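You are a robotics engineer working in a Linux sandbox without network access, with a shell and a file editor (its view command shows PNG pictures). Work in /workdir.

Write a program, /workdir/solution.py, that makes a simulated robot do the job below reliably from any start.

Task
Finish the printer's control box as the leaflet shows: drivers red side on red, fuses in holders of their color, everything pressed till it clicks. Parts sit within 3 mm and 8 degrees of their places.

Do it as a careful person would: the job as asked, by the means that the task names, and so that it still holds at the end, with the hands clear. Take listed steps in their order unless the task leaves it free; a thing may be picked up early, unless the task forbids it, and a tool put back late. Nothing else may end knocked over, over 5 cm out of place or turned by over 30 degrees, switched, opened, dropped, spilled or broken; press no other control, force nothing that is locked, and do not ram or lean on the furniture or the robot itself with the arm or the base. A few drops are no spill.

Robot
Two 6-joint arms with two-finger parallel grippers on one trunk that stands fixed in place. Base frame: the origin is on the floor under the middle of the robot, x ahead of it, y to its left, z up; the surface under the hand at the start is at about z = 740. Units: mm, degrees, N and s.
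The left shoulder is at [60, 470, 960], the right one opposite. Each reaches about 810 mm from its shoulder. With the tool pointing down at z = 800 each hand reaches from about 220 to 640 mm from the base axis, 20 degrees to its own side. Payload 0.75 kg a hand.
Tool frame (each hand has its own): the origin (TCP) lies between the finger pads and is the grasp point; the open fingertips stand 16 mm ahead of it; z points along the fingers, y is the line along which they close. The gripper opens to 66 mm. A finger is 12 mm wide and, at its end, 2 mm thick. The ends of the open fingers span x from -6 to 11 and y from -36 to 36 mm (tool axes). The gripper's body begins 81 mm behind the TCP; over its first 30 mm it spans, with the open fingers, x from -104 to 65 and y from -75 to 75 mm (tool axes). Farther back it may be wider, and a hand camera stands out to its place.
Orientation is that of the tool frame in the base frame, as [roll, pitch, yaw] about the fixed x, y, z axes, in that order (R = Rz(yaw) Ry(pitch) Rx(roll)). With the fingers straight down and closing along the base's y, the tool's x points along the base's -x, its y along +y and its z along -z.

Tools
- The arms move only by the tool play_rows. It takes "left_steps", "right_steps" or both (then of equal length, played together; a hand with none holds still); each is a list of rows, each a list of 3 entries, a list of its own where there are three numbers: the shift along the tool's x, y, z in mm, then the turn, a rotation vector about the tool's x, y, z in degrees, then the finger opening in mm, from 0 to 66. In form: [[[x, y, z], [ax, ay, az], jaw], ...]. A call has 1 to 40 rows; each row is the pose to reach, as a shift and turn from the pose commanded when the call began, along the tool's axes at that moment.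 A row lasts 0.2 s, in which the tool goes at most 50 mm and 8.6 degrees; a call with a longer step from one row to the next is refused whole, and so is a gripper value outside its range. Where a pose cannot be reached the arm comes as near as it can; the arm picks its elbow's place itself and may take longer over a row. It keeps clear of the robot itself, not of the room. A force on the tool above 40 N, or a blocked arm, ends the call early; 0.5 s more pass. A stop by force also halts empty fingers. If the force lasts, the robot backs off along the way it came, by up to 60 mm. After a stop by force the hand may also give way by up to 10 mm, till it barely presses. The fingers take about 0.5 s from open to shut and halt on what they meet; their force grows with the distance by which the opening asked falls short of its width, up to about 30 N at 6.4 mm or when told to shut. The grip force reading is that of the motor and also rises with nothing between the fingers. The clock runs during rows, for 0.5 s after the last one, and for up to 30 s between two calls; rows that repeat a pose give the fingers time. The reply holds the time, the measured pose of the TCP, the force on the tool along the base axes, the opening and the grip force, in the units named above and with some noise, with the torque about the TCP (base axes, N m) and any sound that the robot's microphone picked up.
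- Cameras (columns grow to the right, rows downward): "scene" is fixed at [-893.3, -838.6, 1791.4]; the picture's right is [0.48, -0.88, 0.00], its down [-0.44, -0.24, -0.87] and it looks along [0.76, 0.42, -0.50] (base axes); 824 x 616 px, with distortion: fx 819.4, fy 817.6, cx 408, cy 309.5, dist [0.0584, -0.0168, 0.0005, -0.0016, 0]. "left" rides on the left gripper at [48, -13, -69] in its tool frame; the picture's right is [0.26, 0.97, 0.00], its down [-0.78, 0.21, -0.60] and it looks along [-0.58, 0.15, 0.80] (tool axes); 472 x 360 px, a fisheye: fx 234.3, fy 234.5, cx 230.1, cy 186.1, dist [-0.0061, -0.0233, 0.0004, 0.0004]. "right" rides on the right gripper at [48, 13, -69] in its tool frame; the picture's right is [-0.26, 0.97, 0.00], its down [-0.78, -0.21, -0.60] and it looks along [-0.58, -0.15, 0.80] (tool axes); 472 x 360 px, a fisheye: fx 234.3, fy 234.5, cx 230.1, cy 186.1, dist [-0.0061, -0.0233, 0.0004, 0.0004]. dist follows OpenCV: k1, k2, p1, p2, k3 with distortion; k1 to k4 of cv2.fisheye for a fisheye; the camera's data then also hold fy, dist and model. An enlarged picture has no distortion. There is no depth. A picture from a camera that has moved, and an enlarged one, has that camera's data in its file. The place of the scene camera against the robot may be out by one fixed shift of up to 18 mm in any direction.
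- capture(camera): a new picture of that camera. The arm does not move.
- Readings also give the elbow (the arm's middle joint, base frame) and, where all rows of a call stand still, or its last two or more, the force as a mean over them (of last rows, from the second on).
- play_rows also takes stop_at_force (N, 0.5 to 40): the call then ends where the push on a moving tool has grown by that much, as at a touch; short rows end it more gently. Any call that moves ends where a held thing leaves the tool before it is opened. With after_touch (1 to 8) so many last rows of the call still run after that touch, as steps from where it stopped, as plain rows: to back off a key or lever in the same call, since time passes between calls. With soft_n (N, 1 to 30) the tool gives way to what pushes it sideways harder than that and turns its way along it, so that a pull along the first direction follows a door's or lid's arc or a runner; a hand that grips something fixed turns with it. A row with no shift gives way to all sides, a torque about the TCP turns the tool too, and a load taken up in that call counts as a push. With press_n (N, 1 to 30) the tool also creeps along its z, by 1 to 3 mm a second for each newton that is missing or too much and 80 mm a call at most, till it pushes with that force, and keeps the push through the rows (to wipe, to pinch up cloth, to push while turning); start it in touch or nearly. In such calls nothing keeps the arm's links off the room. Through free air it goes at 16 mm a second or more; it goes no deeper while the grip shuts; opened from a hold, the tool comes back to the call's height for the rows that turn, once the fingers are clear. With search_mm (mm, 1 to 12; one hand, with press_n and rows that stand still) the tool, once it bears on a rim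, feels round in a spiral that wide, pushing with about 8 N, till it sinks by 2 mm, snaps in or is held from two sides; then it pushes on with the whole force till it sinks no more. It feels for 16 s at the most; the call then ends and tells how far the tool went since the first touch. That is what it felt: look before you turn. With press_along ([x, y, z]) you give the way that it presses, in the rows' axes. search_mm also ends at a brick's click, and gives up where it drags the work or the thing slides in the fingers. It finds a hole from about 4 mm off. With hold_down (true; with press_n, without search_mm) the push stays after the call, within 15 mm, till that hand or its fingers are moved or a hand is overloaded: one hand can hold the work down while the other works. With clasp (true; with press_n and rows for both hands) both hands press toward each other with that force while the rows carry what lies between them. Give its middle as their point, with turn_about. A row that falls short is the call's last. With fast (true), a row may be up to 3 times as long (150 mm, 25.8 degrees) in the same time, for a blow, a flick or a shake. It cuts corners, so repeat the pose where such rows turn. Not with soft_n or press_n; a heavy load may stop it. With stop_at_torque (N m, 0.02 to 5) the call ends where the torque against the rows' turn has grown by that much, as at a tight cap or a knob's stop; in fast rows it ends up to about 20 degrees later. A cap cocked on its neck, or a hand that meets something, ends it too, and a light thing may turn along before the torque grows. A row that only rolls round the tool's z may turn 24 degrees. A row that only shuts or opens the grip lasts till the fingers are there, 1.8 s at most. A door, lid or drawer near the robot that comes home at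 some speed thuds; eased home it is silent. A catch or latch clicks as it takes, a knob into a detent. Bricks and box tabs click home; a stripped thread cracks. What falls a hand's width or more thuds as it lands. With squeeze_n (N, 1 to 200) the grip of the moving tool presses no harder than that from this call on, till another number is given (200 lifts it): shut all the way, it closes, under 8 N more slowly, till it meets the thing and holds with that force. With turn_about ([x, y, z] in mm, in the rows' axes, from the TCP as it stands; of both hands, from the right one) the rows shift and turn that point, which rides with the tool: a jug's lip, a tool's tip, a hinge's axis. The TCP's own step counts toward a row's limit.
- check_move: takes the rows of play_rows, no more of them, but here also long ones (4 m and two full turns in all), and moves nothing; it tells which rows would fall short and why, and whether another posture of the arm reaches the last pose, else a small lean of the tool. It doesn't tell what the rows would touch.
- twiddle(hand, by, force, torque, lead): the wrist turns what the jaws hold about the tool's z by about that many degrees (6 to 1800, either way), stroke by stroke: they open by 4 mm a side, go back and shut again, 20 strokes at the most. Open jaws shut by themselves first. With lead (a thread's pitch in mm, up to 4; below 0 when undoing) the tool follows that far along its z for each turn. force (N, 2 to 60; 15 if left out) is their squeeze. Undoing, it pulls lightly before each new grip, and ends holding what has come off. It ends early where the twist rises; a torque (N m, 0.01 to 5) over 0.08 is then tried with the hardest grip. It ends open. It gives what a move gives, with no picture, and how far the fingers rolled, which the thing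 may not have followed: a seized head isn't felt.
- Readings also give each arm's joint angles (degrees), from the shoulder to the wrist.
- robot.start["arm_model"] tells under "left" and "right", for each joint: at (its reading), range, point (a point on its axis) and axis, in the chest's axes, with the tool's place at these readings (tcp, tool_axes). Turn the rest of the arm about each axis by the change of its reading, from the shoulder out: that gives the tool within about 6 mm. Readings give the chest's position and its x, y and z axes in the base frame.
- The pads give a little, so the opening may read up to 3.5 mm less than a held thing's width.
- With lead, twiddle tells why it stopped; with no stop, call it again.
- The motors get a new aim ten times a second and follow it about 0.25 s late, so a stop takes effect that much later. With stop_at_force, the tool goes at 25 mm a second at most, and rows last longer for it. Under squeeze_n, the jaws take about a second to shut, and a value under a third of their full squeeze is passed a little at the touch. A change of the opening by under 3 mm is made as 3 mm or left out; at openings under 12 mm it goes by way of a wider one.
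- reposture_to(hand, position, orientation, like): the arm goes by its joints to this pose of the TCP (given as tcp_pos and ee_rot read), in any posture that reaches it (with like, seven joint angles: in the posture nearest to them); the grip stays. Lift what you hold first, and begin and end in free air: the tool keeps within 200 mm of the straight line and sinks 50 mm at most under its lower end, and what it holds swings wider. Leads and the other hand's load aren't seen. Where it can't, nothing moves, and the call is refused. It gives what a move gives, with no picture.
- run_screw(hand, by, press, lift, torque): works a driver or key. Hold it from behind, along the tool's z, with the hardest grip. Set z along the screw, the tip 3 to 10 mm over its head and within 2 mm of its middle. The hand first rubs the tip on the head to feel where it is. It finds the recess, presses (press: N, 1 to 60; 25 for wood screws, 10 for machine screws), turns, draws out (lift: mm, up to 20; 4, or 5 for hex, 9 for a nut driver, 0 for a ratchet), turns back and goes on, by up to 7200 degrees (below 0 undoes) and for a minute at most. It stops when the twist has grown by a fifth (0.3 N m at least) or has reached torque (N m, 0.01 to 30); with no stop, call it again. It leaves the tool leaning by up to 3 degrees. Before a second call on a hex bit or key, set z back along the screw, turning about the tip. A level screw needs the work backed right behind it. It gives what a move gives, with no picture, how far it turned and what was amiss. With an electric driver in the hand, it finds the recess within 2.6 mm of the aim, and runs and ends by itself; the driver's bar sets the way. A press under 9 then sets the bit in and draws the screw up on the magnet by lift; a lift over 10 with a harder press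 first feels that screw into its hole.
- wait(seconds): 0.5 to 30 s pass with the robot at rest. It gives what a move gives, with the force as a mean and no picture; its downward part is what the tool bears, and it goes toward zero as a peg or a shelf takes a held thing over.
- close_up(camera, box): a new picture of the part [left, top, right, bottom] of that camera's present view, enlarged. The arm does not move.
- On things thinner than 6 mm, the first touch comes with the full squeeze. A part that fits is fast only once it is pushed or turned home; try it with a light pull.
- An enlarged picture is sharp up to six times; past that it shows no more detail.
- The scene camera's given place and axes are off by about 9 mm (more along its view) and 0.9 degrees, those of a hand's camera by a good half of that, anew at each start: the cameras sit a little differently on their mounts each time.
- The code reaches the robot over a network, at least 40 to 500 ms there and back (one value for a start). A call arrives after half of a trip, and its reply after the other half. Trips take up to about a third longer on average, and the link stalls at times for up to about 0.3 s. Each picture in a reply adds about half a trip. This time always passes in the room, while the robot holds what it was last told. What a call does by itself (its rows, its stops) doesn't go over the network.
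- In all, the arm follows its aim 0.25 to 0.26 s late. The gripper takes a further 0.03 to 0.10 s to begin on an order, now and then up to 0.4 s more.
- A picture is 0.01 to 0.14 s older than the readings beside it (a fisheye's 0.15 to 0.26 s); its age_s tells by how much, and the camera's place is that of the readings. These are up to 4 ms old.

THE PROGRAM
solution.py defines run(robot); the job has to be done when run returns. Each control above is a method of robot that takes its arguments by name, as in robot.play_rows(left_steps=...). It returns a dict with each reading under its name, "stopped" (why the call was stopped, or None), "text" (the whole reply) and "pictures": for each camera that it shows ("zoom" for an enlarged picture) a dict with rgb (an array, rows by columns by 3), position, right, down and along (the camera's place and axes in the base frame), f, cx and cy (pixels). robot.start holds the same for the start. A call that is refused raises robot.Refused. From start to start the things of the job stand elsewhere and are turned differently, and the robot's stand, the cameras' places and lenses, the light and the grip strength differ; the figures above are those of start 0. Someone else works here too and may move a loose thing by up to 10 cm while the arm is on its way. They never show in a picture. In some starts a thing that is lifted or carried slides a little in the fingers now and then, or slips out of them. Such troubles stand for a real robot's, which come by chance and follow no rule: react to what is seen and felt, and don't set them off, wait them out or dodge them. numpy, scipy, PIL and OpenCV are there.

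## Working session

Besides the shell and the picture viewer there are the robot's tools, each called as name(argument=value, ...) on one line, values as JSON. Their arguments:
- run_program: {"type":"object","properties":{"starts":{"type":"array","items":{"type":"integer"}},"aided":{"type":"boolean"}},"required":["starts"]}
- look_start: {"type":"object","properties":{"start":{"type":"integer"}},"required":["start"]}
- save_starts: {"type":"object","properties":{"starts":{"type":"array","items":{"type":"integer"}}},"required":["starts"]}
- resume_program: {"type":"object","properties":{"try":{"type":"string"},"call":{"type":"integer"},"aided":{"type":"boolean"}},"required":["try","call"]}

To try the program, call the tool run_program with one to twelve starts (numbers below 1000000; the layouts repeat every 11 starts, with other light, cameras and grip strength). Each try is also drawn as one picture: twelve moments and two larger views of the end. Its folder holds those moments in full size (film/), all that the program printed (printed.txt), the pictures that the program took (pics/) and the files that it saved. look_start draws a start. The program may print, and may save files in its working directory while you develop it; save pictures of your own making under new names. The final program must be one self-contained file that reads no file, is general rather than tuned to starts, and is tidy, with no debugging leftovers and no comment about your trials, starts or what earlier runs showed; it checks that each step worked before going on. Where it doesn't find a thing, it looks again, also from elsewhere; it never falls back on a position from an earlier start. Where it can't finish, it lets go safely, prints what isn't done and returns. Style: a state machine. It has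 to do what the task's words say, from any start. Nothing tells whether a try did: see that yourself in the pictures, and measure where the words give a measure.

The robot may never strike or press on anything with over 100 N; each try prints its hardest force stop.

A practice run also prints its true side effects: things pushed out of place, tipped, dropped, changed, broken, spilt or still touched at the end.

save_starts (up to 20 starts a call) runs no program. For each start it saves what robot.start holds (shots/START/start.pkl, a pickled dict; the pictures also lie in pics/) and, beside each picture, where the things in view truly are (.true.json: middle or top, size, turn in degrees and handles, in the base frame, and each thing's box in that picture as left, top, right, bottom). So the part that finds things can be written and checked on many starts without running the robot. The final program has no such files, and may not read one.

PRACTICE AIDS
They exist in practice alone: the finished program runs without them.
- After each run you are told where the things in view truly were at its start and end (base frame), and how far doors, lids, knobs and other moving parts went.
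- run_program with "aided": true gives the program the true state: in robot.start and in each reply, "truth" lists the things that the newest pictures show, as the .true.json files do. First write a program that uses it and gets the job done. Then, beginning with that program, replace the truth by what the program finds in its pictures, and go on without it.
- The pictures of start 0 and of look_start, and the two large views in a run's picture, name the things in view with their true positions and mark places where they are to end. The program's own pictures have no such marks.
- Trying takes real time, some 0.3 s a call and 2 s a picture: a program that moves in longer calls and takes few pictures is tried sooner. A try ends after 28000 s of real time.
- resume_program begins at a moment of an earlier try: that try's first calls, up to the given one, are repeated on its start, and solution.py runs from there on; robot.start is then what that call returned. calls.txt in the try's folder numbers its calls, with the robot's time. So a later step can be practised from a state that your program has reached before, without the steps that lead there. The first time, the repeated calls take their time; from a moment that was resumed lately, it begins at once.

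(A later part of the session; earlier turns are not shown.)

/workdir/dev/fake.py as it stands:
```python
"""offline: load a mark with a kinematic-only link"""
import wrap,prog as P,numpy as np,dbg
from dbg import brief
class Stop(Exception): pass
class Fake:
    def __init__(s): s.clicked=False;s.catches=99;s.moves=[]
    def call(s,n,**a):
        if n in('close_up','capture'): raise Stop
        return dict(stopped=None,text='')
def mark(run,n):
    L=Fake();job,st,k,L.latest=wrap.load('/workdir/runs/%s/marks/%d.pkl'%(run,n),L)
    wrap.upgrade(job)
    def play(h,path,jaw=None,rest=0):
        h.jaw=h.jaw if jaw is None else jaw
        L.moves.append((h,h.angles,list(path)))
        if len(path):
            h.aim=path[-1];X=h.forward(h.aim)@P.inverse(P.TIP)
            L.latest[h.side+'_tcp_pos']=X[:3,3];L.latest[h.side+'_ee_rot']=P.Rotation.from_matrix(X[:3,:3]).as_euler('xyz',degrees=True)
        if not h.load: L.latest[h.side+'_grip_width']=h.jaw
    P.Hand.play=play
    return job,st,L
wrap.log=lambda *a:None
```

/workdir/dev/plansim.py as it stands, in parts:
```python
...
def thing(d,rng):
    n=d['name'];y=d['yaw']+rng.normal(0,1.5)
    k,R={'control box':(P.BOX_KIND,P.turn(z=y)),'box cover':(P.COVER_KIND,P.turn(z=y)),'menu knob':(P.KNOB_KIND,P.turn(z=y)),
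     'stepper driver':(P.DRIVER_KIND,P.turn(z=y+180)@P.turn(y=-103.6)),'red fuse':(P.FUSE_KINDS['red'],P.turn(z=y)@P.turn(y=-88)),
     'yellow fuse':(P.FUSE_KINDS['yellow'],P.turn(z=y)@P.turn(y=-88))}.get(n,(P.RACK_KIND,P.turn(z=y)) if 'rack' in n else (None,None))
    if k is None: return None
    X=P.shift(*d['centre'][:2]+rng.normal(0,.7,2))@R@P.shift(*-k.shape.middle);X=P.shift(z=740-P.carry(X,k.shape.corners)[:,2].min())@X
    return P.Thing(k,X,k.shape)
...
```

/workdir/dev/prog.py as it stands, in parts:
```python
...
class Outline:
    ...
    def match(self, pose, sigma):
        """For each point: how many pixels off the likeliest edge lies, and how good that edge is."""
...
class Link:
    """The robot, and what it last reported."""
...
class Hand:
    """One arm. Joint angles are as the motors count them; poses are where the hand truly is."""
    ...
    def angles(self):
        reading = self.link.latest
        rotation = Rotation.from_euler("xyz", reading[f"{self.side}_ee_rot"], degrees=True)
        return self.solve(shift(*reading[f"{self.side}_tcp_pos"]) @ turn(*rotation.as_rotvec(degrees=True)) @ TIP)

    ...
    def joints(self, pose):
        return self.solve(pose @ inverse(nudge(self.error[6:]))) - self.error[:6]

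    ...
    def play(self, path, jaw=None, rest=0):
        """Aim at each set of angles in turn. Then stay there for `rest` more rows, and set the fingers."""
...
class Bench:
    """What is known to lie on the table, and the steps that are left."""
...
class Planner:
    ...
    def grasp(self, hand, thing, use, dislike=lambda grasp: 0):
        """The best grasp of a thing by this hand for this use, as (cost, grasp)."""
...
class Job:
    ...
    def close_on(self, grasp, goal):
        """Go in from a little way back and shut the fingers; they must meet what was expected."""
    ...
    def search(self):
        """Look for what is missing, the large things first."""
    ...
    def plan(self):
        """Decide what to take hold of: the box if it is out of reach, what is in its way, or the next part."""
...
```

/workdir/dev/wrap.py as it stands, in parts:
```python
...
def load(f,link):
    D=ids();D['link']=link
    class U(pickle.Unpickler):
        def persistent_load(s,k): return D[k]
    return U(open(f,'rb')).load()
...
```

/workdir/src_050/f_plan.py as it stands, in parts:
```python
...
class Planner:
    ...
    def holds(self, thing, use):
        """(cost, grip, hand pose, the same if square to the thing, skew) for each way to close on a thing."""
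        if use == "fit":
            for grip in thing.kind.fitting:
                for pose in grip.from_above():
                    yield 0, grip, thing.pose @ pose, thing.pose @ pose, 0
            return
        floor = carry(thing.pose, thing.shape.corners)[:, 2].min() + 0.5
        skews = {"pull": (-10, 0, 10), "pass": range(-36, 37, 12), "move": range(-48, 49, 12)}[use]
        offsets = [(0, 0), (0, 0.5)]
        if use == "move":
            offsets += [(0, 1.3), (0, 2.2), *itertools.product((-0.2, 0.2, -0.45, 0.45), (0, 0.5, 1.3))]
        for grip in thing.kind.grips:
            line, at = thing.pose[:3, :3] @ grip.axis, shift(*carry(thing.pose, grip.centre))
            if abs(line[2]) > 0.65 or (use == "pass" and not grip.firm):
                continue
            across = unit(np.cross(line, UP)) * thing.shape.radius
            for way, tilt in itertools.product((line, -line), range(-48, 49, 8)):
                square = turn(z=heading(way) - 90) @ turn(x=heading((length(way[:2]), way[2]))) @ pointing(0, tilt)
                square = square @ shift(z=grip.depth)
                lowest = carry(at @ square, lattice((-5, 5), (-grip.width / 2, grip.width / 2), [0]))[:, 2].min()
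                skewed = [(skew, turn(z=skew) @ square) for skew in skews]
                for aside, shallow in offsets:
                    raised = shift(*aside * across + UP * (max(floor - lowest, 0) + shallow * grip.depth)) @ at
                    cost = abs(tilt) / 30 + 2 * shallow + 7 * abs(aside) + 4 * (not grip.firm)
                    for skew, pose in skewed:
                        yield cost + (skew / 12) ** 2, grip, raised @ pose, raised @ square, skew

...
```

```bash
cd /workdir/dev; cat > reachmap.py <<'E'
import sys
from plansim import *
def setup(r='036_start33'):
    n=int([l for l in open('../runs/%s/log.txt'%r) if l.startswith('PLAN')][0].split()[1][1:])
    job,st,L=mark(r,n);B=job.bench=job.planner.bench=P.Bench()
    for h in job.hands: h.play([h.joints(h.home)],66)
    return job,B
class Z:
    def normal(s,a,b,n=None): return 0 if n is None else np.zeros(n)
if __name__=='__main__':
  job,B=setup(sys.argv[2] if len(sys.argv)>2 else '036_start33');h=job.hands[0];print(h.shoulder,h.error.round(1))
  for name in eval(sys.argv[1]):
    print(name)
    for dist in range(690,800,15):
        row=[]
        for rel in range(0,360,15):
            p=h.shoulder[:2]+dist*np.array([np.cos(np.radians(-37)),np.sin(np.radians(-37))])
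            t=thing(dict(name=name,yaw=-37+rel,centre=np.r_[p,745]),Z());B.things=[t]
            c,g=job.planner.grasp(h,t,'move')
            row.append('   -' if g is None else '%4.0f'%c)
        print(dist,''.join(row),flush=True)
E
(OMP_NUM_THREADS=1 timeout 550 python3 reachmap.py "['red fuse']" > /tmp/a.txt 2>&1 & OMP_NUM_THREADS=1 timeout 550 python3 reachmap.py "['stepper driver']" > /tmp/b.txt 2>&1; wait); cat /tmp/a.txt /tmp/b.txt
```

```text
[ 60.1 470.1 960.1] [ 1.2 -0.1 -0.2 -2.8 -1.9 -0.2  0.2 -0.3 -0.3  0.  -0.1 -0. ]
red fuse
690    3   4   5   7   8   7   7   7   8   7   4   4   3   4   4   7   8   6   7   7   8   7   5   3
705    5   5   6   8  10   8   7   7   9  11   5   4   4   4   5  11   9   7   7   8   9   9   6   5
720    6   8  11  14  21  12  11  12  15  17  15  13   -  13  15  17  15  12  11  12  21  18  11   8
735    -   -   -   -   -   -   -   -   -   -   -   -   -   -   -   -   -   -   -   -   -   -   -   -
750    -   -   -   -   -   -   -   -   -   -   -   -   -   -   -   -   -   -   -   -   -   -   -   -
765    -   -   -   -   -   -   -   -   -   -   -   -   -   -   -   -   -   -   -   -   -   -   -   -
780    -   -   -   -   -   -   -   -   -   -   -   -   -   -   -   -   -   -   -   -   -   -   -   -
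795    -   -   -   -   -   -   -   -   -   -   -   -   -   -   -   -   -   -   -   -   -   -   -   -
[ 60.1 470.1 960.1] [ 1.2 -0.1 -0.2 -2.8 -1.9 -0.2  0.2 -0.3 -0.3  0.  -0.1 -0. ]
stepper driver
690    3   3   4   6  11   7   7   6   7   7   5   4   4   4   5   7   7   7   7   8  11   6   4   2
705    3   4   5   9  13   9   7   7   7   9   7   5   4   5   7   9   8   8   8   9  13   9   5   3
720    7   7   8  13  16  12  10   9  11  14  11   9   9   9  10  14  11  10  11  13  16  13   8   7
735   10  11  16  28   -   -   -   -   -   -   -   -   -   -   -   -   -   -   -   -   -  28  16  11
750    -   -   -   -   -   -   -   -   -   -   -   -   -   -   -   -   -   -   -   -   -   -   -   -
765    -   -   -   -   -   -   -   -   -   -   -   -   -   -   -   -   -   -   -   -   -   -   -   -
780    -   -   -   -   -   -   -   -   -   -   -   -   -   -   -   -   -   -   -   -   -   -   -   -
795    -   -   -   -   -   -   -   -   -   -   -   -   -   -   -   -   -   -   -   -   -   -   -   -
```

```bash
cd /workdir/runs; for d in $(ls -d *_start* | awk -F_start '$2%11==5'); do [ -f $d/log.txt ] || continue; echo "== $d"; grep -n -A14 "plan .* move red fuse" $d/log.txt | grep -E "plan |close_on|line_up|glide|measure_hold|!!|FUSEr" | head -9 | cut -c1-190; done
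```

```text
== 036_start38
422:   plan left move red fuse (632.0 53.7 743.7 | -175.4 47.9 125.2) tilt 48 skew 12 w 18.4 32.4 slide None
424-   #199 c488 inspect FUSEr 0.65 (630.8 59.2 743.2 | 9.4 -87.4 99.3)
425-   line_up c491 left miss [ 0.1  0.6 -0.8 -0.1 -0.   0.2]
426-   glide miss [-0.9  0.4 -0.2] dq [ 0  0 -2  1  1 -2]
427-   close_on c493 left miss [-1.1  0.2 -0.1  0.2  0.2 -0.3] w 17.3 F [-8.4  4.8  3.5]
428-   #200 c495 measure_hold FUSEr 0.47 (622.4 62.2 755.7 | 162.1 -87.8 -42.8)
429-   measure_hold (5.1 0.5 -3.2 | 0.3 42.6 -178.3) w 17.3
431-   #201 c498 measure_hold FUSEr 0.46 (259.8 194.7 786.9 | -179.3 -0.3 77.8)
432-   measure_hold (5.3 0.5 -3.4 | 0.5 42.5 -178.3) w 17.3
== 037_start49
336:   plan right move red fuse (482.1 -188.0 740.4 | -179.6 -16.0 -169.7) tilt 16 skew 0 w 19.2 33.2 slide None
338-   #140 c370 inspect FUSEr 0.81 (484.2 -190.6 741.1 | -122.7 -87.9 43.7)
339-   line_up c371 right miss [ 0.2  0.   0.1 -0.3 -0.1 -0. ]
340-   glide miss [-1.  -0.4 -3.2] dq [-2  0 -6  2  5 -1]
341-   glide miss [-1.  -0.5 -3.2] dq [-2 -1 -4  2  3 -1]
342-   close_on c375 right miss [-0.1  0.6 -3.1 -0.3  0.2 -0. ] w 18.2 F [-6.4 -2.6  3.7] op 33
344-   #141 c377 measure_hold FUSEr 0.80 (477.9 -194.2 766.9 | -92.9 -85.6 13.6)
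345-   measure_hold (0.1 -3.1 0.8 | -95.3 76.6 -5.5) w 18.2
349-   #142 c380 measure_hold FUSEr 0.77 (379.1 61.2 771.0 | 17.1 -87.3 104.7)
== 038_start60
== 043_start82
== 044_start93
36:   plan left move red fuse (633.1 54.7 743.8 | -176.4 39.9 134.9) tilt 40 skew 24 w 18.4 40.4 slide None
38-   #20 c61 inspect FUSEr 0.67 (630.5 58.6 743.5 | 12.5 -87.4 96.2)
39-   #21 c61 identify FUSEr 0.67 (630.6 58.5 743.5 | 11.0 -87.3 97.7)
41-   line_up c66 left miss [ 1.7 -1.   0.5  0.2  0.2 -0. ]
42-   glide miss [-0.8  0.8 -0.7] dq [ 0  0 -2  6  2 -4]
43-   close_on c68 left miss [-2.8  0.4 -0.4 -0.3 -0.4 -0.2] w 20.8 F [-3.7  2.6  2.2] op 40
44-   #22 c70 measure_hold FUSEr 0.35 (625.2 63.7 757.8 | -167.4 -82.5 -75.4)
45-   measure_hold (5.2 3.3 -1.0 | -10.8 45.4 -173.7) w 20.8
48-   #23 c72 measure_hold FUSEr 0.42 (359.1 -147.1 792.0 | 75.3 -82.7 13.2)
== 045_start104
162:   plan right move red fuse (406.2 -212.9 792.8 | 178.6 -16.0 -102.1) tilt 16 skew 12 w 18.4 36.4 slide None
165-   #63 c195 inspect FUSEr 0.72 (405.3 -205.8 796.1 | -2.7 -83.0 91.9)
167-   line_up c198 right miss [ 0.4 -0.1 -0.   0.1  0.2  0. ]
168-   glide miss [0.3 0.8 0. ] dq [ 1 -1  3 -1 -2  1]
170-   close_on c200 right miss [ 1.2 -0.7  0.5 -0.  -0.2  0.3] w 17.3 F [0.4 0.5 4.2] op 36
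172-   #64 c202 measure_hold FUSEr 0.56 (401.9 -214.1 828.3 | 170.3 -86.4 -94.9)
173-   measure_hold (-3.4 -0.1 -3.7 | -1.0 77.5 0.4) w 17.3
232:   plan right move red fuse (369.6 -405.0 740.4 | -179.0 -16.0 -84.8) tilt 16 skew 0 w 18.4 32.4 slide None
234-   #74 c252 inspect FUSEr 0.81 (367.1 -397.2 741.4 | -142.1 -88.1 -122.8)
== 046_start104
== 048_start115
== 049_start126
```

```bash
cd /workdir/runs; grep -h "closed to" */printed.txt | sed 's/^c[0-9]* //' | awk '{print $1,$7,$10}' | sort | uniq -c | sort -k1,1nr | head -30; echo; for d in 038* 039* 050*; do echo -n "$d: "; grep -v "finished\|^end" $d/printed.txt | tr '\n' ';' | cut -c1-200; echo; done
```

```text
     17 pick: 0.0 18.4
     10 pick: 22.4 18.4
      9 hand_over: 14.5 9.0
      5 pick: 22.2 18.4
      4 pick: 0.0 5.9
      3 pick: 14.7 9.0
      2 hand_over: 0.0 5.9
      2 pick: 0.0 24.4
      2 pick: 14.5 9.0
      2 pick: 20.5 18.4
      2 pick: 20.7 18.4
      1 hand_over: 10.0 5.9
      1 hand_over: 13.8 5.9
      1 hand_over: 14.7 9.0
      1 hand_over: 16.0 5.9
      1 hand_over: 31.7 24.4
      1 hand_over: 9.0 5.9
      1 pick: 0.0 20.4
      1 pick: 0.0 4.9
      1 pick: 11.9 19.2
      1 pick: 17.9 5.9
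      1 pick: 19.1 14.0
      1 pick: 19.5 14.0
      1 pick: 20.4 18.4
      1 pick: 20.6 18.4
      1 pick: 22.0 18.4
      1 pick: 23.2 18.4
      1 pick: 23.3 18.4
      1 pick: 25.7 18.4
      1 pick: 8.6 22.6

038_start55: c295 pick: the left hand closed to 0.0 mm, not 18.4 mm;c299 pick: the red fuse is not where it was;

038_start56: c457 press: the cover did not click;

038_start57: c245 hand_over: the driver can't be handed over as it is held;c247 hand_over: the driver can't be handed over as it is held;

038_start58: 
038_start59: 
038_start60: c245 hand_over: the driver can't be handed over as it is held;c247 hand_over: the driver can't be handed over as it is held;c312 hand_over: the red fuse can't be handed over as it is held;

038_start61: 
038_start62: c477 set_down: the right hand stopped: stopped in row 6 (right hand): the held thing left the tool; the commanded pose is now the measured one;

038_start63: c150 pick: the driver is not where it was;

038_start64: c206 hand_over: the driver can't be handed over as it is held;c208 hand_over: the driver can't be handed over as it is held;c221 pick: the driver is not where it was;

038_start65: c104 offer: the box is not where it was;

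038_start66: c66 pick: the driver is not where it was;

039_start67: 
039_start68: pick: the driver is not where it was;hand_over: the driver can't be handed over as it is held;hand_over: the driver can't be handed over as it is held;

039_start69: pick: the knob is not where it was;

039_start70: pick: the cover is not where it was;

039_start71: pick: the driver is not where it was;hand_over: the driver can't be handed over as it is held;hand_over: the driver can't be handed over as it is held;offer: the right hand has lost the red fuse;

039_start72: 
039_start73: 
039_start74: hand_over: the right hand closed to 10.0 mm, not 5.9 mm;

039_start75: pick: the driver is not where it was;hand_over: the driver can't be handed over as it is held;hand_over: the driver can't be handed over as it is held;

039_start76: set_down: the right hand stopped: stopped in row 9 (right hand): the force on the tool passed its limit at 48 N (the readings are from after the stop); the commanded pose is now the measured one;set_d

039_start77: 
039_start78: hand_over: the yellow fuse can't be handed over as it is held;hand_over: the yellow fuse can't be handed over as it is held;

050_start131: 
050_start132: offer: the box is not where it was;

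050_start133: 
050_start134: pick: the driver is not where it was;hand_over: the yellow fuse can't be handed over as it is held;hand_over: the yellow fuse can't be handed over as it is held;

050_start135: 
050_start136: 
050_start137: pick: the left hand closed to 0.0 mm, not 18.4 mm;pick: the red fuse can't be gripped as it lies;plan: the red fuse can't be got at;plan: the red fuse can't be got at;plan: the red fuse can't be got a

050_start138: 
050_start139: 
050_start140: offer: the right hand stopped: stopped in row 27 (right hand): the held thing left the tool; the commanded pose is now the measured one;

050_start141: pick: the driver is not where it was;

050_start142: pick: the driver is not where it was;
```

```bash
cd /workdir/runs; cat > /tmp/st.py <<'E'
import glob,re,collections,numpy as np
rows=[]
for f in sorted(glob.glob('/workdir/runs/0[34]*/log.txt')):
    if int(f.split('/')[-2][:3])<37: continue
    L=open(f).read().split('\n');plan=None
    for i,l in enumerate(L):
        m=re.match(r'\s+plan (\w+) (\w+) (.*?) \(([-\d.]+) ([-\d.]+) ([-\d.]+) \|.*tilt (\d+) skew (\d+) w ([\d.]+)',l)
        if m: plan=m.groups()
        if l.startswith('HAND_OVER'): plan=None
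        m=re.search(r'close_on( failed)? c(\d+) (\w+) miss \[(.*?)\] w ([\d.]+).* op (\d+)',l)
        if m and plan and float(plan[5])<765 and plan[1]!='fit':
            miss=np.array(m.group(4).split(),float)
            side=470 if plan[0]=='left' else -470
            d=np.hypot(float(plan[3])-60,float(plan[4])-side)
            rows.append((f.split('/')[-2],plan[2].split()[-1],plan[1],int(plan[6]),int(plan[7]),float(plan[8]),int(m.group(6)),float(m.group(5)),miss[:3],bool(m.group(1)),round(d),float(plan[5]),m.group(2)))
c=collections.defaultdict(lambda:[0,0])
for r in rows:
    k=(r[1],r[5],r[2],min(r[4],36));c[k][0]+=1;c[k][1]+=r[9]
for k in sorted(c): print(k,c[k])
for r in rows:
    if r[9]: print(r)
print('far');
for r in rows:
    if r[10]>670 and r[1] in('fuse','driver'): print(r)
E
python3 /tmp/st.py
```

```text
('driver', 15.2, 'move', 0) [2, 0]
('driver', 15.2, 'pass', 0) [2, 0]
('driver', 20.4, 'move', 0) [35, 0]
('driver', 20.4, 'move', 12) [7, 0]
('driver', 20.4, 'pass', 0) [217, 0]
('driver', 20.4, 'pass', 12) [20, 0]
('driver', 22.6, 'move', 0) [4, 0]
('fuse', 4.9, 'move', 0) [101, 0]
('fuse', 4.9, 'move', 12) [2, 0]
('fuse', 18.4, 'move', 0) [80, 2]
('fuse', 18.4, 'move', 12) [19, 2]
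('fuse', 18.4, 'move', 24) [3, 0]
('fuse', 18.4, 'pass', 0) [240, 1]
('fuse', 18.4, 'pass', 12) [54, 7]
('fuse', 18.4, 'pass', 24) [12, 6]
('fuse', 18.4, 'pass', 36) [7, 2]
('fuse', 19.2, 'move', 0) [15, 0]
('fuse', 19.2, 'move', 12) [4, 0]
('fuse', 19.2, 'move', 24) [1, 0]
('knob', 24.4, 'move', 0) [60, 0]
('knob', 24.4, 'move', 12) [1, 0]
('knob', 24.4, 'pass', 0) [10, 1]
('knob', 24.4, 'pass', 12) [3, 1]
('037_start50', 'fuse', 'pass', 8, 12, 18.4, 32, 31.9, array([-1.2, -0.6, -5.8]), True, 382, 742.9, '401')
('037_start54', 'fuse', 'move', 3, 0, 18.4, 32, 0.0, array([-0.3, -0.6, -0.2]), True, 562, 747.3, '521')
('038_start55', 'fuse', 'pass', 32, 12, 18.4, 36, 0.0, array([ 2.7,  6.2, -4.2]), True, 624, 743.2, '295')
('043_start88', 'fuse', 'pass', 32, 12, 18.4, 36, 0.0, array([-0.6,  2.2, -2.1]), True, 623, 742.3, '387')
('044_start100', 'fuse', 'move', 24, 12, 18.4, 36, 16.8, array([ 2.5, -1.2, -4.7]), True, 476, 743.3, '415')
('044_start100', 'fuse', 'move', 32, 0, 18.4, 32, 0.0, array([-0.3, -3.1, -2.2]), True, 448, 744.2, '447')
('044_start91', 'fuse', 'move', 8, 12, 18.4, 36, 0.0, array([-0.2, -6.8, -1.9]), True, 368, 741.2, '142')
('044_start91', 'fuse', 'pass', 40, 36, 18.4, 40, 0.0, array([ 0.4,  1.8, -3.2]), True, 349, 743.8, '252')
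('044_start95', 'fuse', 'pass', 8, 24, 18.4, 40, 0.0, array([-2.2,  1.2, -2.2]), True, 531, 740.1, '488')
('044_start99', 'fuse', 'pass', 16, 0, 18.4, 32, 0.0, array([ 0.8, -3.9, -3.9]), True, 535, 743.1, '223')
('045_start103', 'fuse', 'pass', 9, 12, 18.4, 36, 0.0, array([ 0.1, -1.7, -1.7]), True, 502, 742.9, '444')
('045_start104', 'fuse', 'pass', 40, 24, 18.4, 40, 20.7, array([-3.3, -0.7, -0.7]), True, 708, 743.7, '121')
('045_start104', 'fuse', 'pass', 40, 24, 18.4, 40, 20.6, array([-1.9, -0.2, -1. ]), True, 709, 744.8, '132')
('045_start104', 'fuse', 'pass', 40, 24, 18.4, 40, 20.4, array([-1.6,  4.1, -0.4]), True, 709, 744.2, '144')
('045_start104', 'fuse', 'pass', 40, 24, 18.4, 33, 20.5, array([-2.1,  2. , -0.1]), True, 709, 746.2, '154')
('045_start104', 'fuse', 'pass', 16, 24, 18.4, 40, 23.3, array([-0.8,  1.1, -1.8]), True, 595, 742.3, '373')
('045_start109', 'fuse', 'pass', 8, 12, 18.4, 36, 0.0, array([-0.7, -0.5, -0.6]), True, 531, 742.9, '493')
('048_start112', 'knob', 'pass', 16, 0, 24.4, 38, 0.0, array([  2. , -12.9, -10. ]), True, 512, 748.6, '610')
('048_start112', 'knob', 'pass', 24, 12, 24.4, 42, 0.0, array([-1. , -7.4,  3.6]), True, 606, 746.9, '628')
('048_start121', 'fuse', 'pass', 32, 12, 18.4, 36, 14.0, array([ 0.1,  3.4, -1.6]), True, 623, 742.6, '398')
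('048_start122', 'fuse', 'pass', 8, 12, 18.4, 36, 0.0, array([-0.7, -0.4, -1.7]), True, 458, 740.0, '419')
('049_start126', 'fuse', 'pass', 24, 36, 18.4, 40, 23.2, array([-0. , -3.8, -2.5]), True, 597, 741.6, '501')
far
('037_start45', 'driver', 'pass', 40, 0, 20.4, 34, 19.8, array([-0.5, -2.5,  0.3]), False, 689, 745.3, '207')
('037_start45', 'driver', 'move', 42, 0, 22.6, 37, 21.1, array([-2.9, -1.2, -1. ]), False, 712, 747.1, '252')
('037_start49', 'fuse', 'pass', 40, 24, 18.4, 40, 20.6, array([-1.5, -2.5, -0.1]), False, 706, 743.1, '340')
('038_start56', 'driver', 'pass', 40, 0, 20.4, 34, 19.5, array([-0.8, -0.3,  0.5]), False, 689, 745.0, '175')
('038_start56', 'driver', 'move', 42, 0, 22.6, 37, 21.1, array([-2.3, -2.5,  0.2]), False, 712, 746.8, '242')
('038_start60', 'fuse', 'pass', 40, 24, 18.4, 40, 20.5, array([-3.1,  1.1, -0.3]), False, 707, 743.1, '310')
('043_start82', 'fuse', 'pass', 48, 12, 18.4, 36, 18.2, array([-2. ,  3. , -0.2]), False, 707, 745.5, '526')
('043_start83', 'driver', 'move', 40, 12, 20.4, 38, 19.4, array([ 0.4,  0.3, -0.5]), False, 688, 743.3, '237')
('043_start89', 'driver', 'pass', 40, 0, 20.4, 34, 19.7, array([0.4, 0.2, 0.3]), False, 690, 744.9, '194')
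('043_start89', 'driver', 'move', 42, 0, 22.6, 37, 21.1, array([-2. , -0.7,  0.2]), False, 713, 747.1, '245')
('044_start93', 'fuse', 'move', 40, 24, 18.4, 40, 20.8, array([-2.8,  0.4, -0.4]), False, 708, 743.8, '68')
('044_start93', 'fuse', 'move', 40, 0, 19.2, 33, 18.0, array([-0.3,  0.1, -0.6]), False, 704, 742.3, '149')
('045_start103', 'fuse', 'move', 32, 12, 18.4, 36, 17.6, array([-2.5, -1.7, -0.5]), False, 671, 742.1, '492')
('045_start104', 'fuse', 'pass', 40, 24, 18.4, 40, 20.7, array([-3.3, -0.7, -0.7]), True, 708, 743.7, '121')
('045_start104', 'fuse', 'pass', 40, 24, 18.4, 40, 20.6, array([-1.9, -0.2, -1. ]), True, 709, 744.8, '132')
('045_start104', 'fuse', 'pass', 40, 24, 18.4, 40, 20.4, array([-1.6,  4.1, -0.4]), True, 709, 744.2, '144')
('045_start104', 'fuse', 'pass', 40, 24, 18.4, 33, 20.5, array([-2.1,  2. , -0.1]), True, 709, 746.2, '154')
('045_start104', 'fuse', 'pass', 40, 12, 18.4, 36, 17.3, array([ 3.1, -0.7, -1. ]), False, 710, 744.9, '166')
('045_start105', 'fuse', 'pass', 32, 0, 18.4, 32, 18.1, array([-3.5, -1.2, -0.9]), False, 673, 742.0, '434')
('045_start108', 'fuse', 'move', 40, 24, 18.4, 36, 17.0, array([-3.5, -1.4, -1.2]), False, 712, 743.1, '302')
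('048_start115', 'fuse', 'pass', 40, 24, 18.4, 40, 20.8, array([-2.5, -3.9, -0.3]), False, 707, 743.2, '448')
('048_start122', 'driver', 'pass', 40, 0, 20.4, 34, 19.7, array([-0.5, -0.5,  0.1]), False, 689, 745.4, '197')
('048_start122', 'driver', 'move', 42, 0, 22.6, 37, 21.5, array([-5. , -0.4, -0.1]), False, 713, 746.9, '254')
('049_start126', 'fuse', 'pass', 40, 24, 18.4, 40, 18.1, array([-3.6,  1.6,  0.4]), False, 707, 743.2, '407')
('049_start127', 'fuse', 'move', 32, 0, 18.4, 32, 17.4, array([-1.4, -1.7, -0.8]), False, 671, 743.1, '396')
```

```bash
cd /workdir/runs; for p in 038_start55:295 043_start88:387 048_start121:398 044_start99:223 045_start109:493 045_start103:444 048_start122:419; do d=${p%:*}; c=${p#*:}; echo "== $d"; grep -B9 -A9 "close_on failed c$c" $d/log.txt | grep -E "plan |close_on|line_up|glide|!!|FUSE|TRUE" | cut -c1-170; done
```

```text
== 038_start55
   plan left pass red fuse (611.2 177.6 743.2 | -178.2 -32.0 27.2) tilt 32 skew 12 w 18.4 36.4 slide None
   #113 c289 inspect FUSEr 0.67 (602.3 168.5 744.5 | -46.5 -86.3 -94.3)
   #114 c289 identify FUSEr 0.67 (602.3 168.5 744.5 | -45.0 -86.4 -95.9)
   line_up c291 left miss [ 0.2 -0.3  0.3  0.2 -0.   0.1]
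   glide miss [-0.7  1.7 -2.4] dq [-2 -1 -1 -2  1 -1]
   glide miss [-0.5  2.7 -2.1] dq [-2  2 -7 -2  3 -1]
   close_on failed c295 left miss [ 2.7  6.2 -4.2 -1.   0.4 -0.1] w 0.0 F [ 0.6 -0.7  2.4] op 36
!! pick: the left hand closed to 0.0 mm, not 18.4 mm
   plan left pass red fuse (606.7 171.9 745.2 | -176.8 -32.0 25.5) tilt 32 skew 12 w 18.4 36.4 slide None
   #115 c299 inspect FUSEr 0.30 (611.8 157.8 744.8 | -49.7 -84.6 -99.6)
   #116 c299 identify FUSEr 0.27 (612.2 162.5 747.5 | 4.0 -87.1 115.3)
!! pick: the red fuse is not where it was
== 043_start88
   plan left pass red fuse (607.9 174.4 742.3 | -178.5 -32.0 27.2) tilt 32 skew 12 w 18.4 36.4 slide None
   #142 c381 inspect FUSEr 0.66 (601.9 169.2 744.0 | -39.0 -86.0 -101.7)
   #143 c381 identify FUSEr 0.66 (601.9 169.2 744.0 | -37.7 -85.7 -102.9)
   line_up c383 left miss [ 0.   0.4 -0.6 -0.1 -0.2 -0.2]
   glide miss [-1.2  1.3 -2.4] dq [-2 -2  1 -1  1 -3]
   glide miss [-1.   1.6 -2.3] dq [-2 -2  0 -1  0  0]
   close_on failed c387 left miss [-0.6  2.2 -2.1 -0.3  0.   0.2] w 0.0 F [-0.4  1.   2.1] op 36
!! pick: the left hand closed to 0.0 mm, not 18.4 mm
   plan left pass red fuse (606.3 172.6 744.7 | -177.0 -32.0 25.8) tilt 32 skew 12 w 18.4 36.4 slide None
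   #144 c391 inspect FUSEr 0.28 (614.2 180.3 746.3 | -47.1 -85.7 -96.1)
   #145 c391 identify FUSEr 0.69 (616.9 180.4 743.7 | -3.4 -86.9 -159.5)
== 048_start121
   plan left pass red fuse (608.4 174.6 742.6 | -178.8 -32.0 27.2) tilt 32 skew 12 w 18.4 36.4 slide None
   #139 c389 inspect FUSEr 0.67 (602.3 168.3 744.4 | -44.2 -86.6 -96.6)
   #140 c389 identify FUSEr 0.69 (602.2 168.3 744.4 | -40.2 -86.0 -100.5)
   line_up c394 left miss [-0.7  0.8  0.1 -0.  -0.2 -0.1]
   glide miss [-0.5 -0.2 -2. ] dq [-2 -1 -1  1  5  1]
   glide miss [-0.1  2.3 -1.6] dq [-2 -2  2  1 -4  1]
   close_on failed c398 left miss [ 0.1  3.4 -1.6 -0.7  0.5  0.5] w 14.0 F [ 4.8 -4.6 -1.1] op 36
!! pick: the left hand stopped: stopped in row 1 (left hand): the force on the tool passed its limit at 40 N (the readings are from after the stop); the commanded pose is
   plan left pass red fuse (606.7 171.6 745.0 | -177.2 -32.0 25.8) tilt 32 skew 12 w 18.4 36.4 slide None
   #141 c404 inspect FUSEr -0.08 (611.7 178.5 747.3 | -42.0 -86.6 -98.5)
   #142 c404 identify FUSEr -0.00 (614.3 176.5 750.3 | 90.6 -1.1 158.3)
!! pick: the red fuse is not where it was
== 044_start99
   plan left pass red fuse (321.7 3.0 743.1 | -177.7 -16.0 -99.5) tilt 16 skew 0 w 18.4 32.4 slide None
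   #59 c216 inspect FUSEr 0.84 (321.5 5.0 743.1 | -102.8 -86.2 -176.3)
   line_up c219 left miss [ 0.6 -0.   0.8 -0.1  0.1  0.2]
   glide miss [-1.1 -1.2 -2.5] dq [ 3 -3  2 -3  3  7]
   glide miss [-1.1 -1.5 -2.4] dq [ 3 -2  0  1  6  3]
   TRUE red fuse [307.   1. 743.] yaw 88.0 tilt 88
   close_on failed c223 left miss [ 0.8 -3.9 -3.9  0.2  0.1  0.3] w 0.0 F [-0.5  2.3  3.1] op 32
!! pick: the left hand closed to 0.0 mm, not 18.4 mm
   TRUE red fuse [307.   2. 743.] yaw 91.0 tilt 88
   plan left pass red fuse (321.0 0.6 741.1 | -176.3 -8.0 -99.6) tilt 9 skew 0 w 18.4 32.4 slide None
   #60 c227 inspect FUSEr 0.83 (317.2 3.5 741.9 | -122.0 -88.4 -146.7)
== 045_start109
   plan left pass yellow fuse (356.5 29.6 742.9 | 177.1 -8.0 -153.6) tilt 8 skew 12 w 18.4 36.4 slide None
   #134 c489 inspect FUSEy 0.72 (361.6 31.6 742.3 | 15.3 -87.8 -0.7)
   line_up c491 left miss [-0.3  0.8 -0.2  0.   0.  -0. ]
   glide miss [-0.8 -0.2 -1. ] dq [ 1  0 -1  0  2  1]
   TRUE yellow fuse [343.  23. 743.] yaw 172.0 tilt 88
   close_on failed c493 left miss [-0.7 -0.5 -0.6  0.1  0.1 -0.1] w 0.0 F [0.5 0.4 4.3] op 36
!! pick: the left hand closed to 0.0 mm, not 18.4 mm
   plan left pass yellow fuse (357.4 30.5 741.0 | 179.4 -8.0 -165.3) tilt 8 skew 0 w 18.4 32.4 slide None
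   #135 c497 inspect FUSEy -0.04 (349.5 24.5 739.1 | -5.9 -87.9 18.6)
   #136 c497 identify FUSEy -0.02 (351.2 22.7 748.9 | 92.1 0.1 -97.7)
!! pick: the yellow fuse is not where it was
== 045_start103
   plan left pass yellow fuse (306.2 32.1 742.9 | 176.2 8.0 171.5) tilt 9 skew 12 w 18.4 36.4 slide None
   #125 c437 inspect FUSEy 0.71 (301.6 33.5 742.9 | 25.5 -86.7 133.3)
   line_up c440 left miss [-0.8  0.3  1.3 -0.  -0.2 -0.2]
   glide miss [ 1.8 -0.3 -1.9] dq [-2 -4  5 -1 -2 -1]
   glide miss [ 1.8 -0.4 -1.7] dq [-2 -2  1  1  3 -2]
   TRUE yellow fuse [672. 189. 743.] yaw 20.0 tilt 88
   close_on failed c444 left miss [ 0.1 -1.7 -1.7  0.  -0.4  0. ] w 0.0 F [-0.8 -0.5  1.4] op 36
!! pick: the left hand closed to 0.0 mm, not 18.4 mm
   plan left pass yellow fuse (305.7 31.8 741.7 | -178.6 8.0 159.0) tilt 8 skew 0 w 18.4 32.4 slide None
   #126 c448 inspect FUSEy -0.30 (301.7 33.7 742.7 | 26.0 -86.6 133.0)
   #127 c448 identify FUSEy -0.23 (309.6 44.6 749.8 | 90.2 0.7 72.2)
!! pick: the yellow fuse is not where it was
== 048_start122
   plan left pass yellow fuse (299.7 80.2 740.0 | -177.6 8.0 -178.1) tilt 8 skew 12 w 18.4 36.4 slide None
   #149 c410 inspect FUSEy 0.74 (293.9 78.6 742.5 | 15.4 -87.4 178.4)
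   line_up c415 left miss [ 1.2  0.6  0.1  0.   0.  -0.3]
   glide miss [ 0.7  0.8 -2.2] dq [-1 -4  3  0  2 -3]
   glide miss [ 0.7  0.5 -2.1] dq [-1 -2 -2 -2  7 -1]
   close_on failed c419 left miss [-0.7 -0.4 -1.7 -0.   0.1 -0.1] w 0.0 F [-1.2  1.6  1.6] op 36
!! pick: the left hand closed to 0.0 mm, not 18.4 mm
   plan left pass yellow fuse (298.2 79.7 741.2 | -179.3 8.0 -166.1) tilt 8 skew 0 w 18.4 32.4 slide None
   #150 c423 inspect FUSEy -0.31 (293.8 78.9 742.4 | 16.1 -87.4 177.7)
   #151 c423 identify FUSEy -0.25 (301.2 68.1 749.5 | 90.0 0.1 96.1)
!! pick: the yellow fuse is not where it was
```

```bash
cd /workdir/dev; python3 - <<'E'
import cv2,numpy as np
L=[('038_start55',113),('038_start55',115),('043_start88',142),('043_start88',145),('048_start121',139),('045_start103',125),('048_start122',149),('045_start109',134)]
ims=[cv2.resize(cv2.imread(f'../runs/{r}/ov/{n:03d}.jpg'),(400,400)) for r,n in L]
cv2.imwrite('/tmp/m.png',np.vstack([np.hstack(ims[:4]),np.hstack(ims[4:])]))
E
```

```text
(no output)
```

View /tmp/m.png

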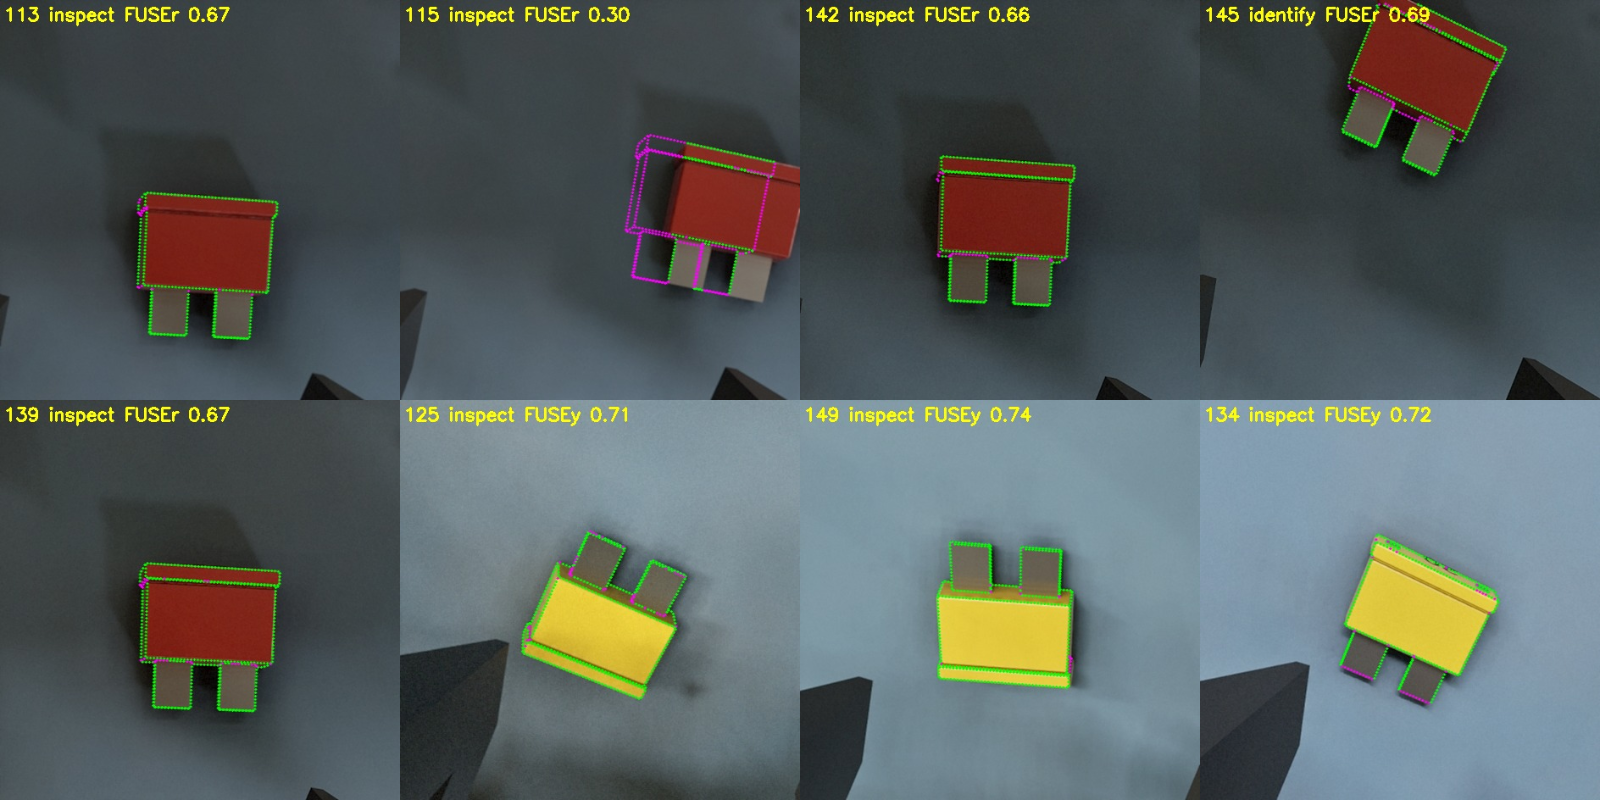

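```bash
cd /workdir; python3 - <<'E'
p='src/f_plan.py';s=open(p).read()
old='''        skews = {"pull": (-10, 0, 10), "pass": range(-36, 37, 12), "move": range(-48, 49, 12)}[use]
'''
new='''        step = 12 if thing.shape.large else 6   # a small part that is gripped askew readily springs out
        skews = {"pull": (-10, 0, 10), "pass": range(-18, 19, step), "move": range(-48, 49, step)}[use]
'''
assert old in s; s=s.replace(old,new)
old="itertools.product((line, -line), range(-48, 49, 8))"
assert old in s; s=s.replace(old,"itertools.product((line, -line), (*range(-48, 49, 8), -44, 44))")
old="yield cost + (skew / 12) ** 2,"
assert old in s; s=s.replace(old,"yield cost + (skew / step) ** 2,")
open(p,'w').write(s)
E
./build.sh; cd dev
(OMP_NUM_THREADS=1 timeout 550 python3 reachmap.py "['red fuse']" > /tmp/a.txt 2>&1 & OMP_NUM_THREADS=1 timeout 550 python3 plansim.py "[0,5,1]" "[0,1,2]" 0 v > /tmp/b.txt 2>&1; wait); cat /tmp/a.txt; grep -E "^L|skew [1-9]|red|tilt 4" /tmp/b.txt | cut -c1-170
```

```text
[ 60.1 470.1 960.1] [ 1.2 -0.1 -0.2 -2.8 -1.9 -0.2  0.2 -0.3 -0.3  0.  -0.1 -0. ]
red fuse
690    3   4   5  10   8   7   7   7   8  11   6   4   3   4   6  11   8   6   7   7   8  10   5   3
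705    5   5   8  18  13   8   7   7  11  22   8   5   4   5   8  22  10   7   7   8  12  17   8   5
720    7   8  14  26  33  15  11  12  24  44  18  25  12  25  18  44  24  12  11  15  34  33  14   8
735    -   -   -   -   -   -   -   -   -   -   -   -   -   -   -   -   -   -   -   -   -   -   -   -
750    -   -   -   -   -   -   -   -   -   -   -   -   -   -   -   -   -   -   -   -   -   -   -   -
765    -   -   -   -   -   -   -   -   -   -   -   -   -   -   -   -   -   -   -   -   -   -   -   -
780    -   -   -   -   -   -   -   -   -   -   -   -   -   -   -   -   -   -   -   -   -   -   -   -
795    -   -   -   -   -   -   -   -   -   -   -   -   -   -   -   -   -   -   -   -   -   -   -   -
lpass:red (594.4 171.0 742.5 | -180.0 24.0 -148.1) tilt 24 skew 6 18.4 None
L0 s0 left 0 moves 3 t25 H[67 28 16 16] rmove:kno rmove:dri rmove:dri rpull:box
lpass:red (595.3 171.2 742.5 | 180.0 24.0 -146.3) tilt 24 skew 6 18.4 None
L0 s1 left 0 moves 3 t26 H[64 29 16 16] rmove:kno rmove:dri rmove:dri rpull:box
lpass:red (594.2 170.1 742.5 | -180.0 24.0 -147.7) tilt 24 skew 6 18.4 None
L0 s2 left 0 moves 3 t25 H[72 32 16 16] rmove:kno rmove:dri rmove:dri rpull:box
lpass:dri (614.9 121.2 742.5 | 180.0 24.0 113.6) tilt 24 skew 12 20.4 None
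lpass:red (632.3 52.3 744.2 | 180.0 48.0 118.4) tilt 48 skew 12 18.4 None
lmove:yel (617.5 257.6 742.2 | 177.9 16.0 -179.5) tilt 16 skew 6 19.2 None
L5 s0 left 0 moves 2 t18 H[56 30 16 16] rmove:cov rpull:box lmove:yel
rpull:box (496.9 59.4 792.2 | -180.0 40.0 -99.9) tilt 40 skew 0 22.3 [ -84.  -214.1    0. ]
lpass:dri (614.4 121.4 746.0 | -180.0 24.0 108.7) tilt 24 skew 6 20.4 None
lpass:red (632.7 53.2 744.0 | 180.0 44.0 121.9) tilt 44 skew 12 18.4 None
L5 s1 left 0 moves 2 t17 H[68 28 16 16] rmove:cov rpull:box lmove:yel
rpull:box (497.8 60.3 792.2 | -180.0 40.0 -97.1) tilt 40 skew 0 22.3 [ -84.  -214.1    0. ]
lpass:dri (613.6 121.3 742.5 | 180.0 24.0 112.2) tilt 24 skew 12 20.4 None
lpass:red (632.3 53.3 744.2 | 180.0 48.0 117.8) tilt 48 skew 12 18.4 None
L5 s2 left 0 moves 2 t17 H[69 30 16 16] rmove:cov rpull:box lmove:yel
lpass:dri (533.3 -24.4 743.7 | 180.0 40.0 111.9) tilt 40 skew 0 20.4 None
lmove:dri (678.2 120.4 746.3 | -162.5 38.7 -178.4) tilt 42 skew 0 22.6 None
rmove:red (533.3 -72.2 742.5 | 180.0 24.0 177.9) tilt 24 skew 0 18.4 None
lpass:red (359.2 111.9 739.7 | 180.0 -8.0 -128.1) tilt 8 skew 0 18.4 None
L1 s0 left 0 moves 3 t18 H[68 30 16 16] rpull:box lmove:dri rmove:red lmove:kno
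lpass:dri (533.5 -24.7 743.7 | 180.0 40.0 110.1) tilt 40 skew 0 20.4 None
lmove:dri (678.2 120.4 746.3 | -162.5 38.7 -177.3) tilt 42 skew 0 22.6 None
rmove:red (533.5 -71.3 741.9 | -180.0 16.0 179.7) tilt 16 skew 0 18.4 None
lpass:red (367.4 58.5 739.7 | -180.0 -8.0 -157.8) tilt 8 skew 0 18.4 None
L1 s1 left 0 moves 3 t18 H[73 25 16 16] rpull:box lmove:dri rmove:red lmove:kno
lpass:dri (534.5 -24.4 743.7 | 180.0 40.0 112.5) tilt 40 skew 0 20.4 None
lmove:dri (678.5 119.7 746.3 | -162.5 38.7 -177.6) tilt 42 skew 0 22.6 None
rmove:red (532.7 -72.4 742.5 | -180.0 24.0 176.7) tilt 24 skew 0 18.4 None
lpass:red (379.4 101.6 739.7 | 180.0 -8.0 -98.8) tilt 8 skew 0 18.4 None
L1 s2 left 0 moves 4 t27 H[75 29 16 16] rpull:box lmove:dri rmove:red lmove:kno lmove:kno
```

```bash
cd /workdir; python3 - <<'E'
import pickle,glob,numpy as np
f=sorted(glob.glob('shots/*/start.pkl'))[0];s=pickle.load(open(f,'rb'))
m=s['arm_model']['left'];print(m['at'],m['range'])
print(s['left_joint angles'])
import sys;sys.path.insert(0,'dev');import prog as P
class R: start=s
h=P.Hand(P.Link(R),'left');print(h.angles.round(1))
E
```

```text
[59.97, 12.8, 0.0, 69.78, 0.05, 98.68, 59.66] [[-175.0, 175.0], [-104.0, 70.0], [0.0, 0.0], [2.0, 178.0], [-175.0, 175.0], [-105.0, 126.0], [-175.0, 175.0]]
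[60.0, 12.8, 0.0, 69.8, 0.0, 98.7, 59.7]
[-60.   12.7  69.8   0.   98.7 -59.7]
```

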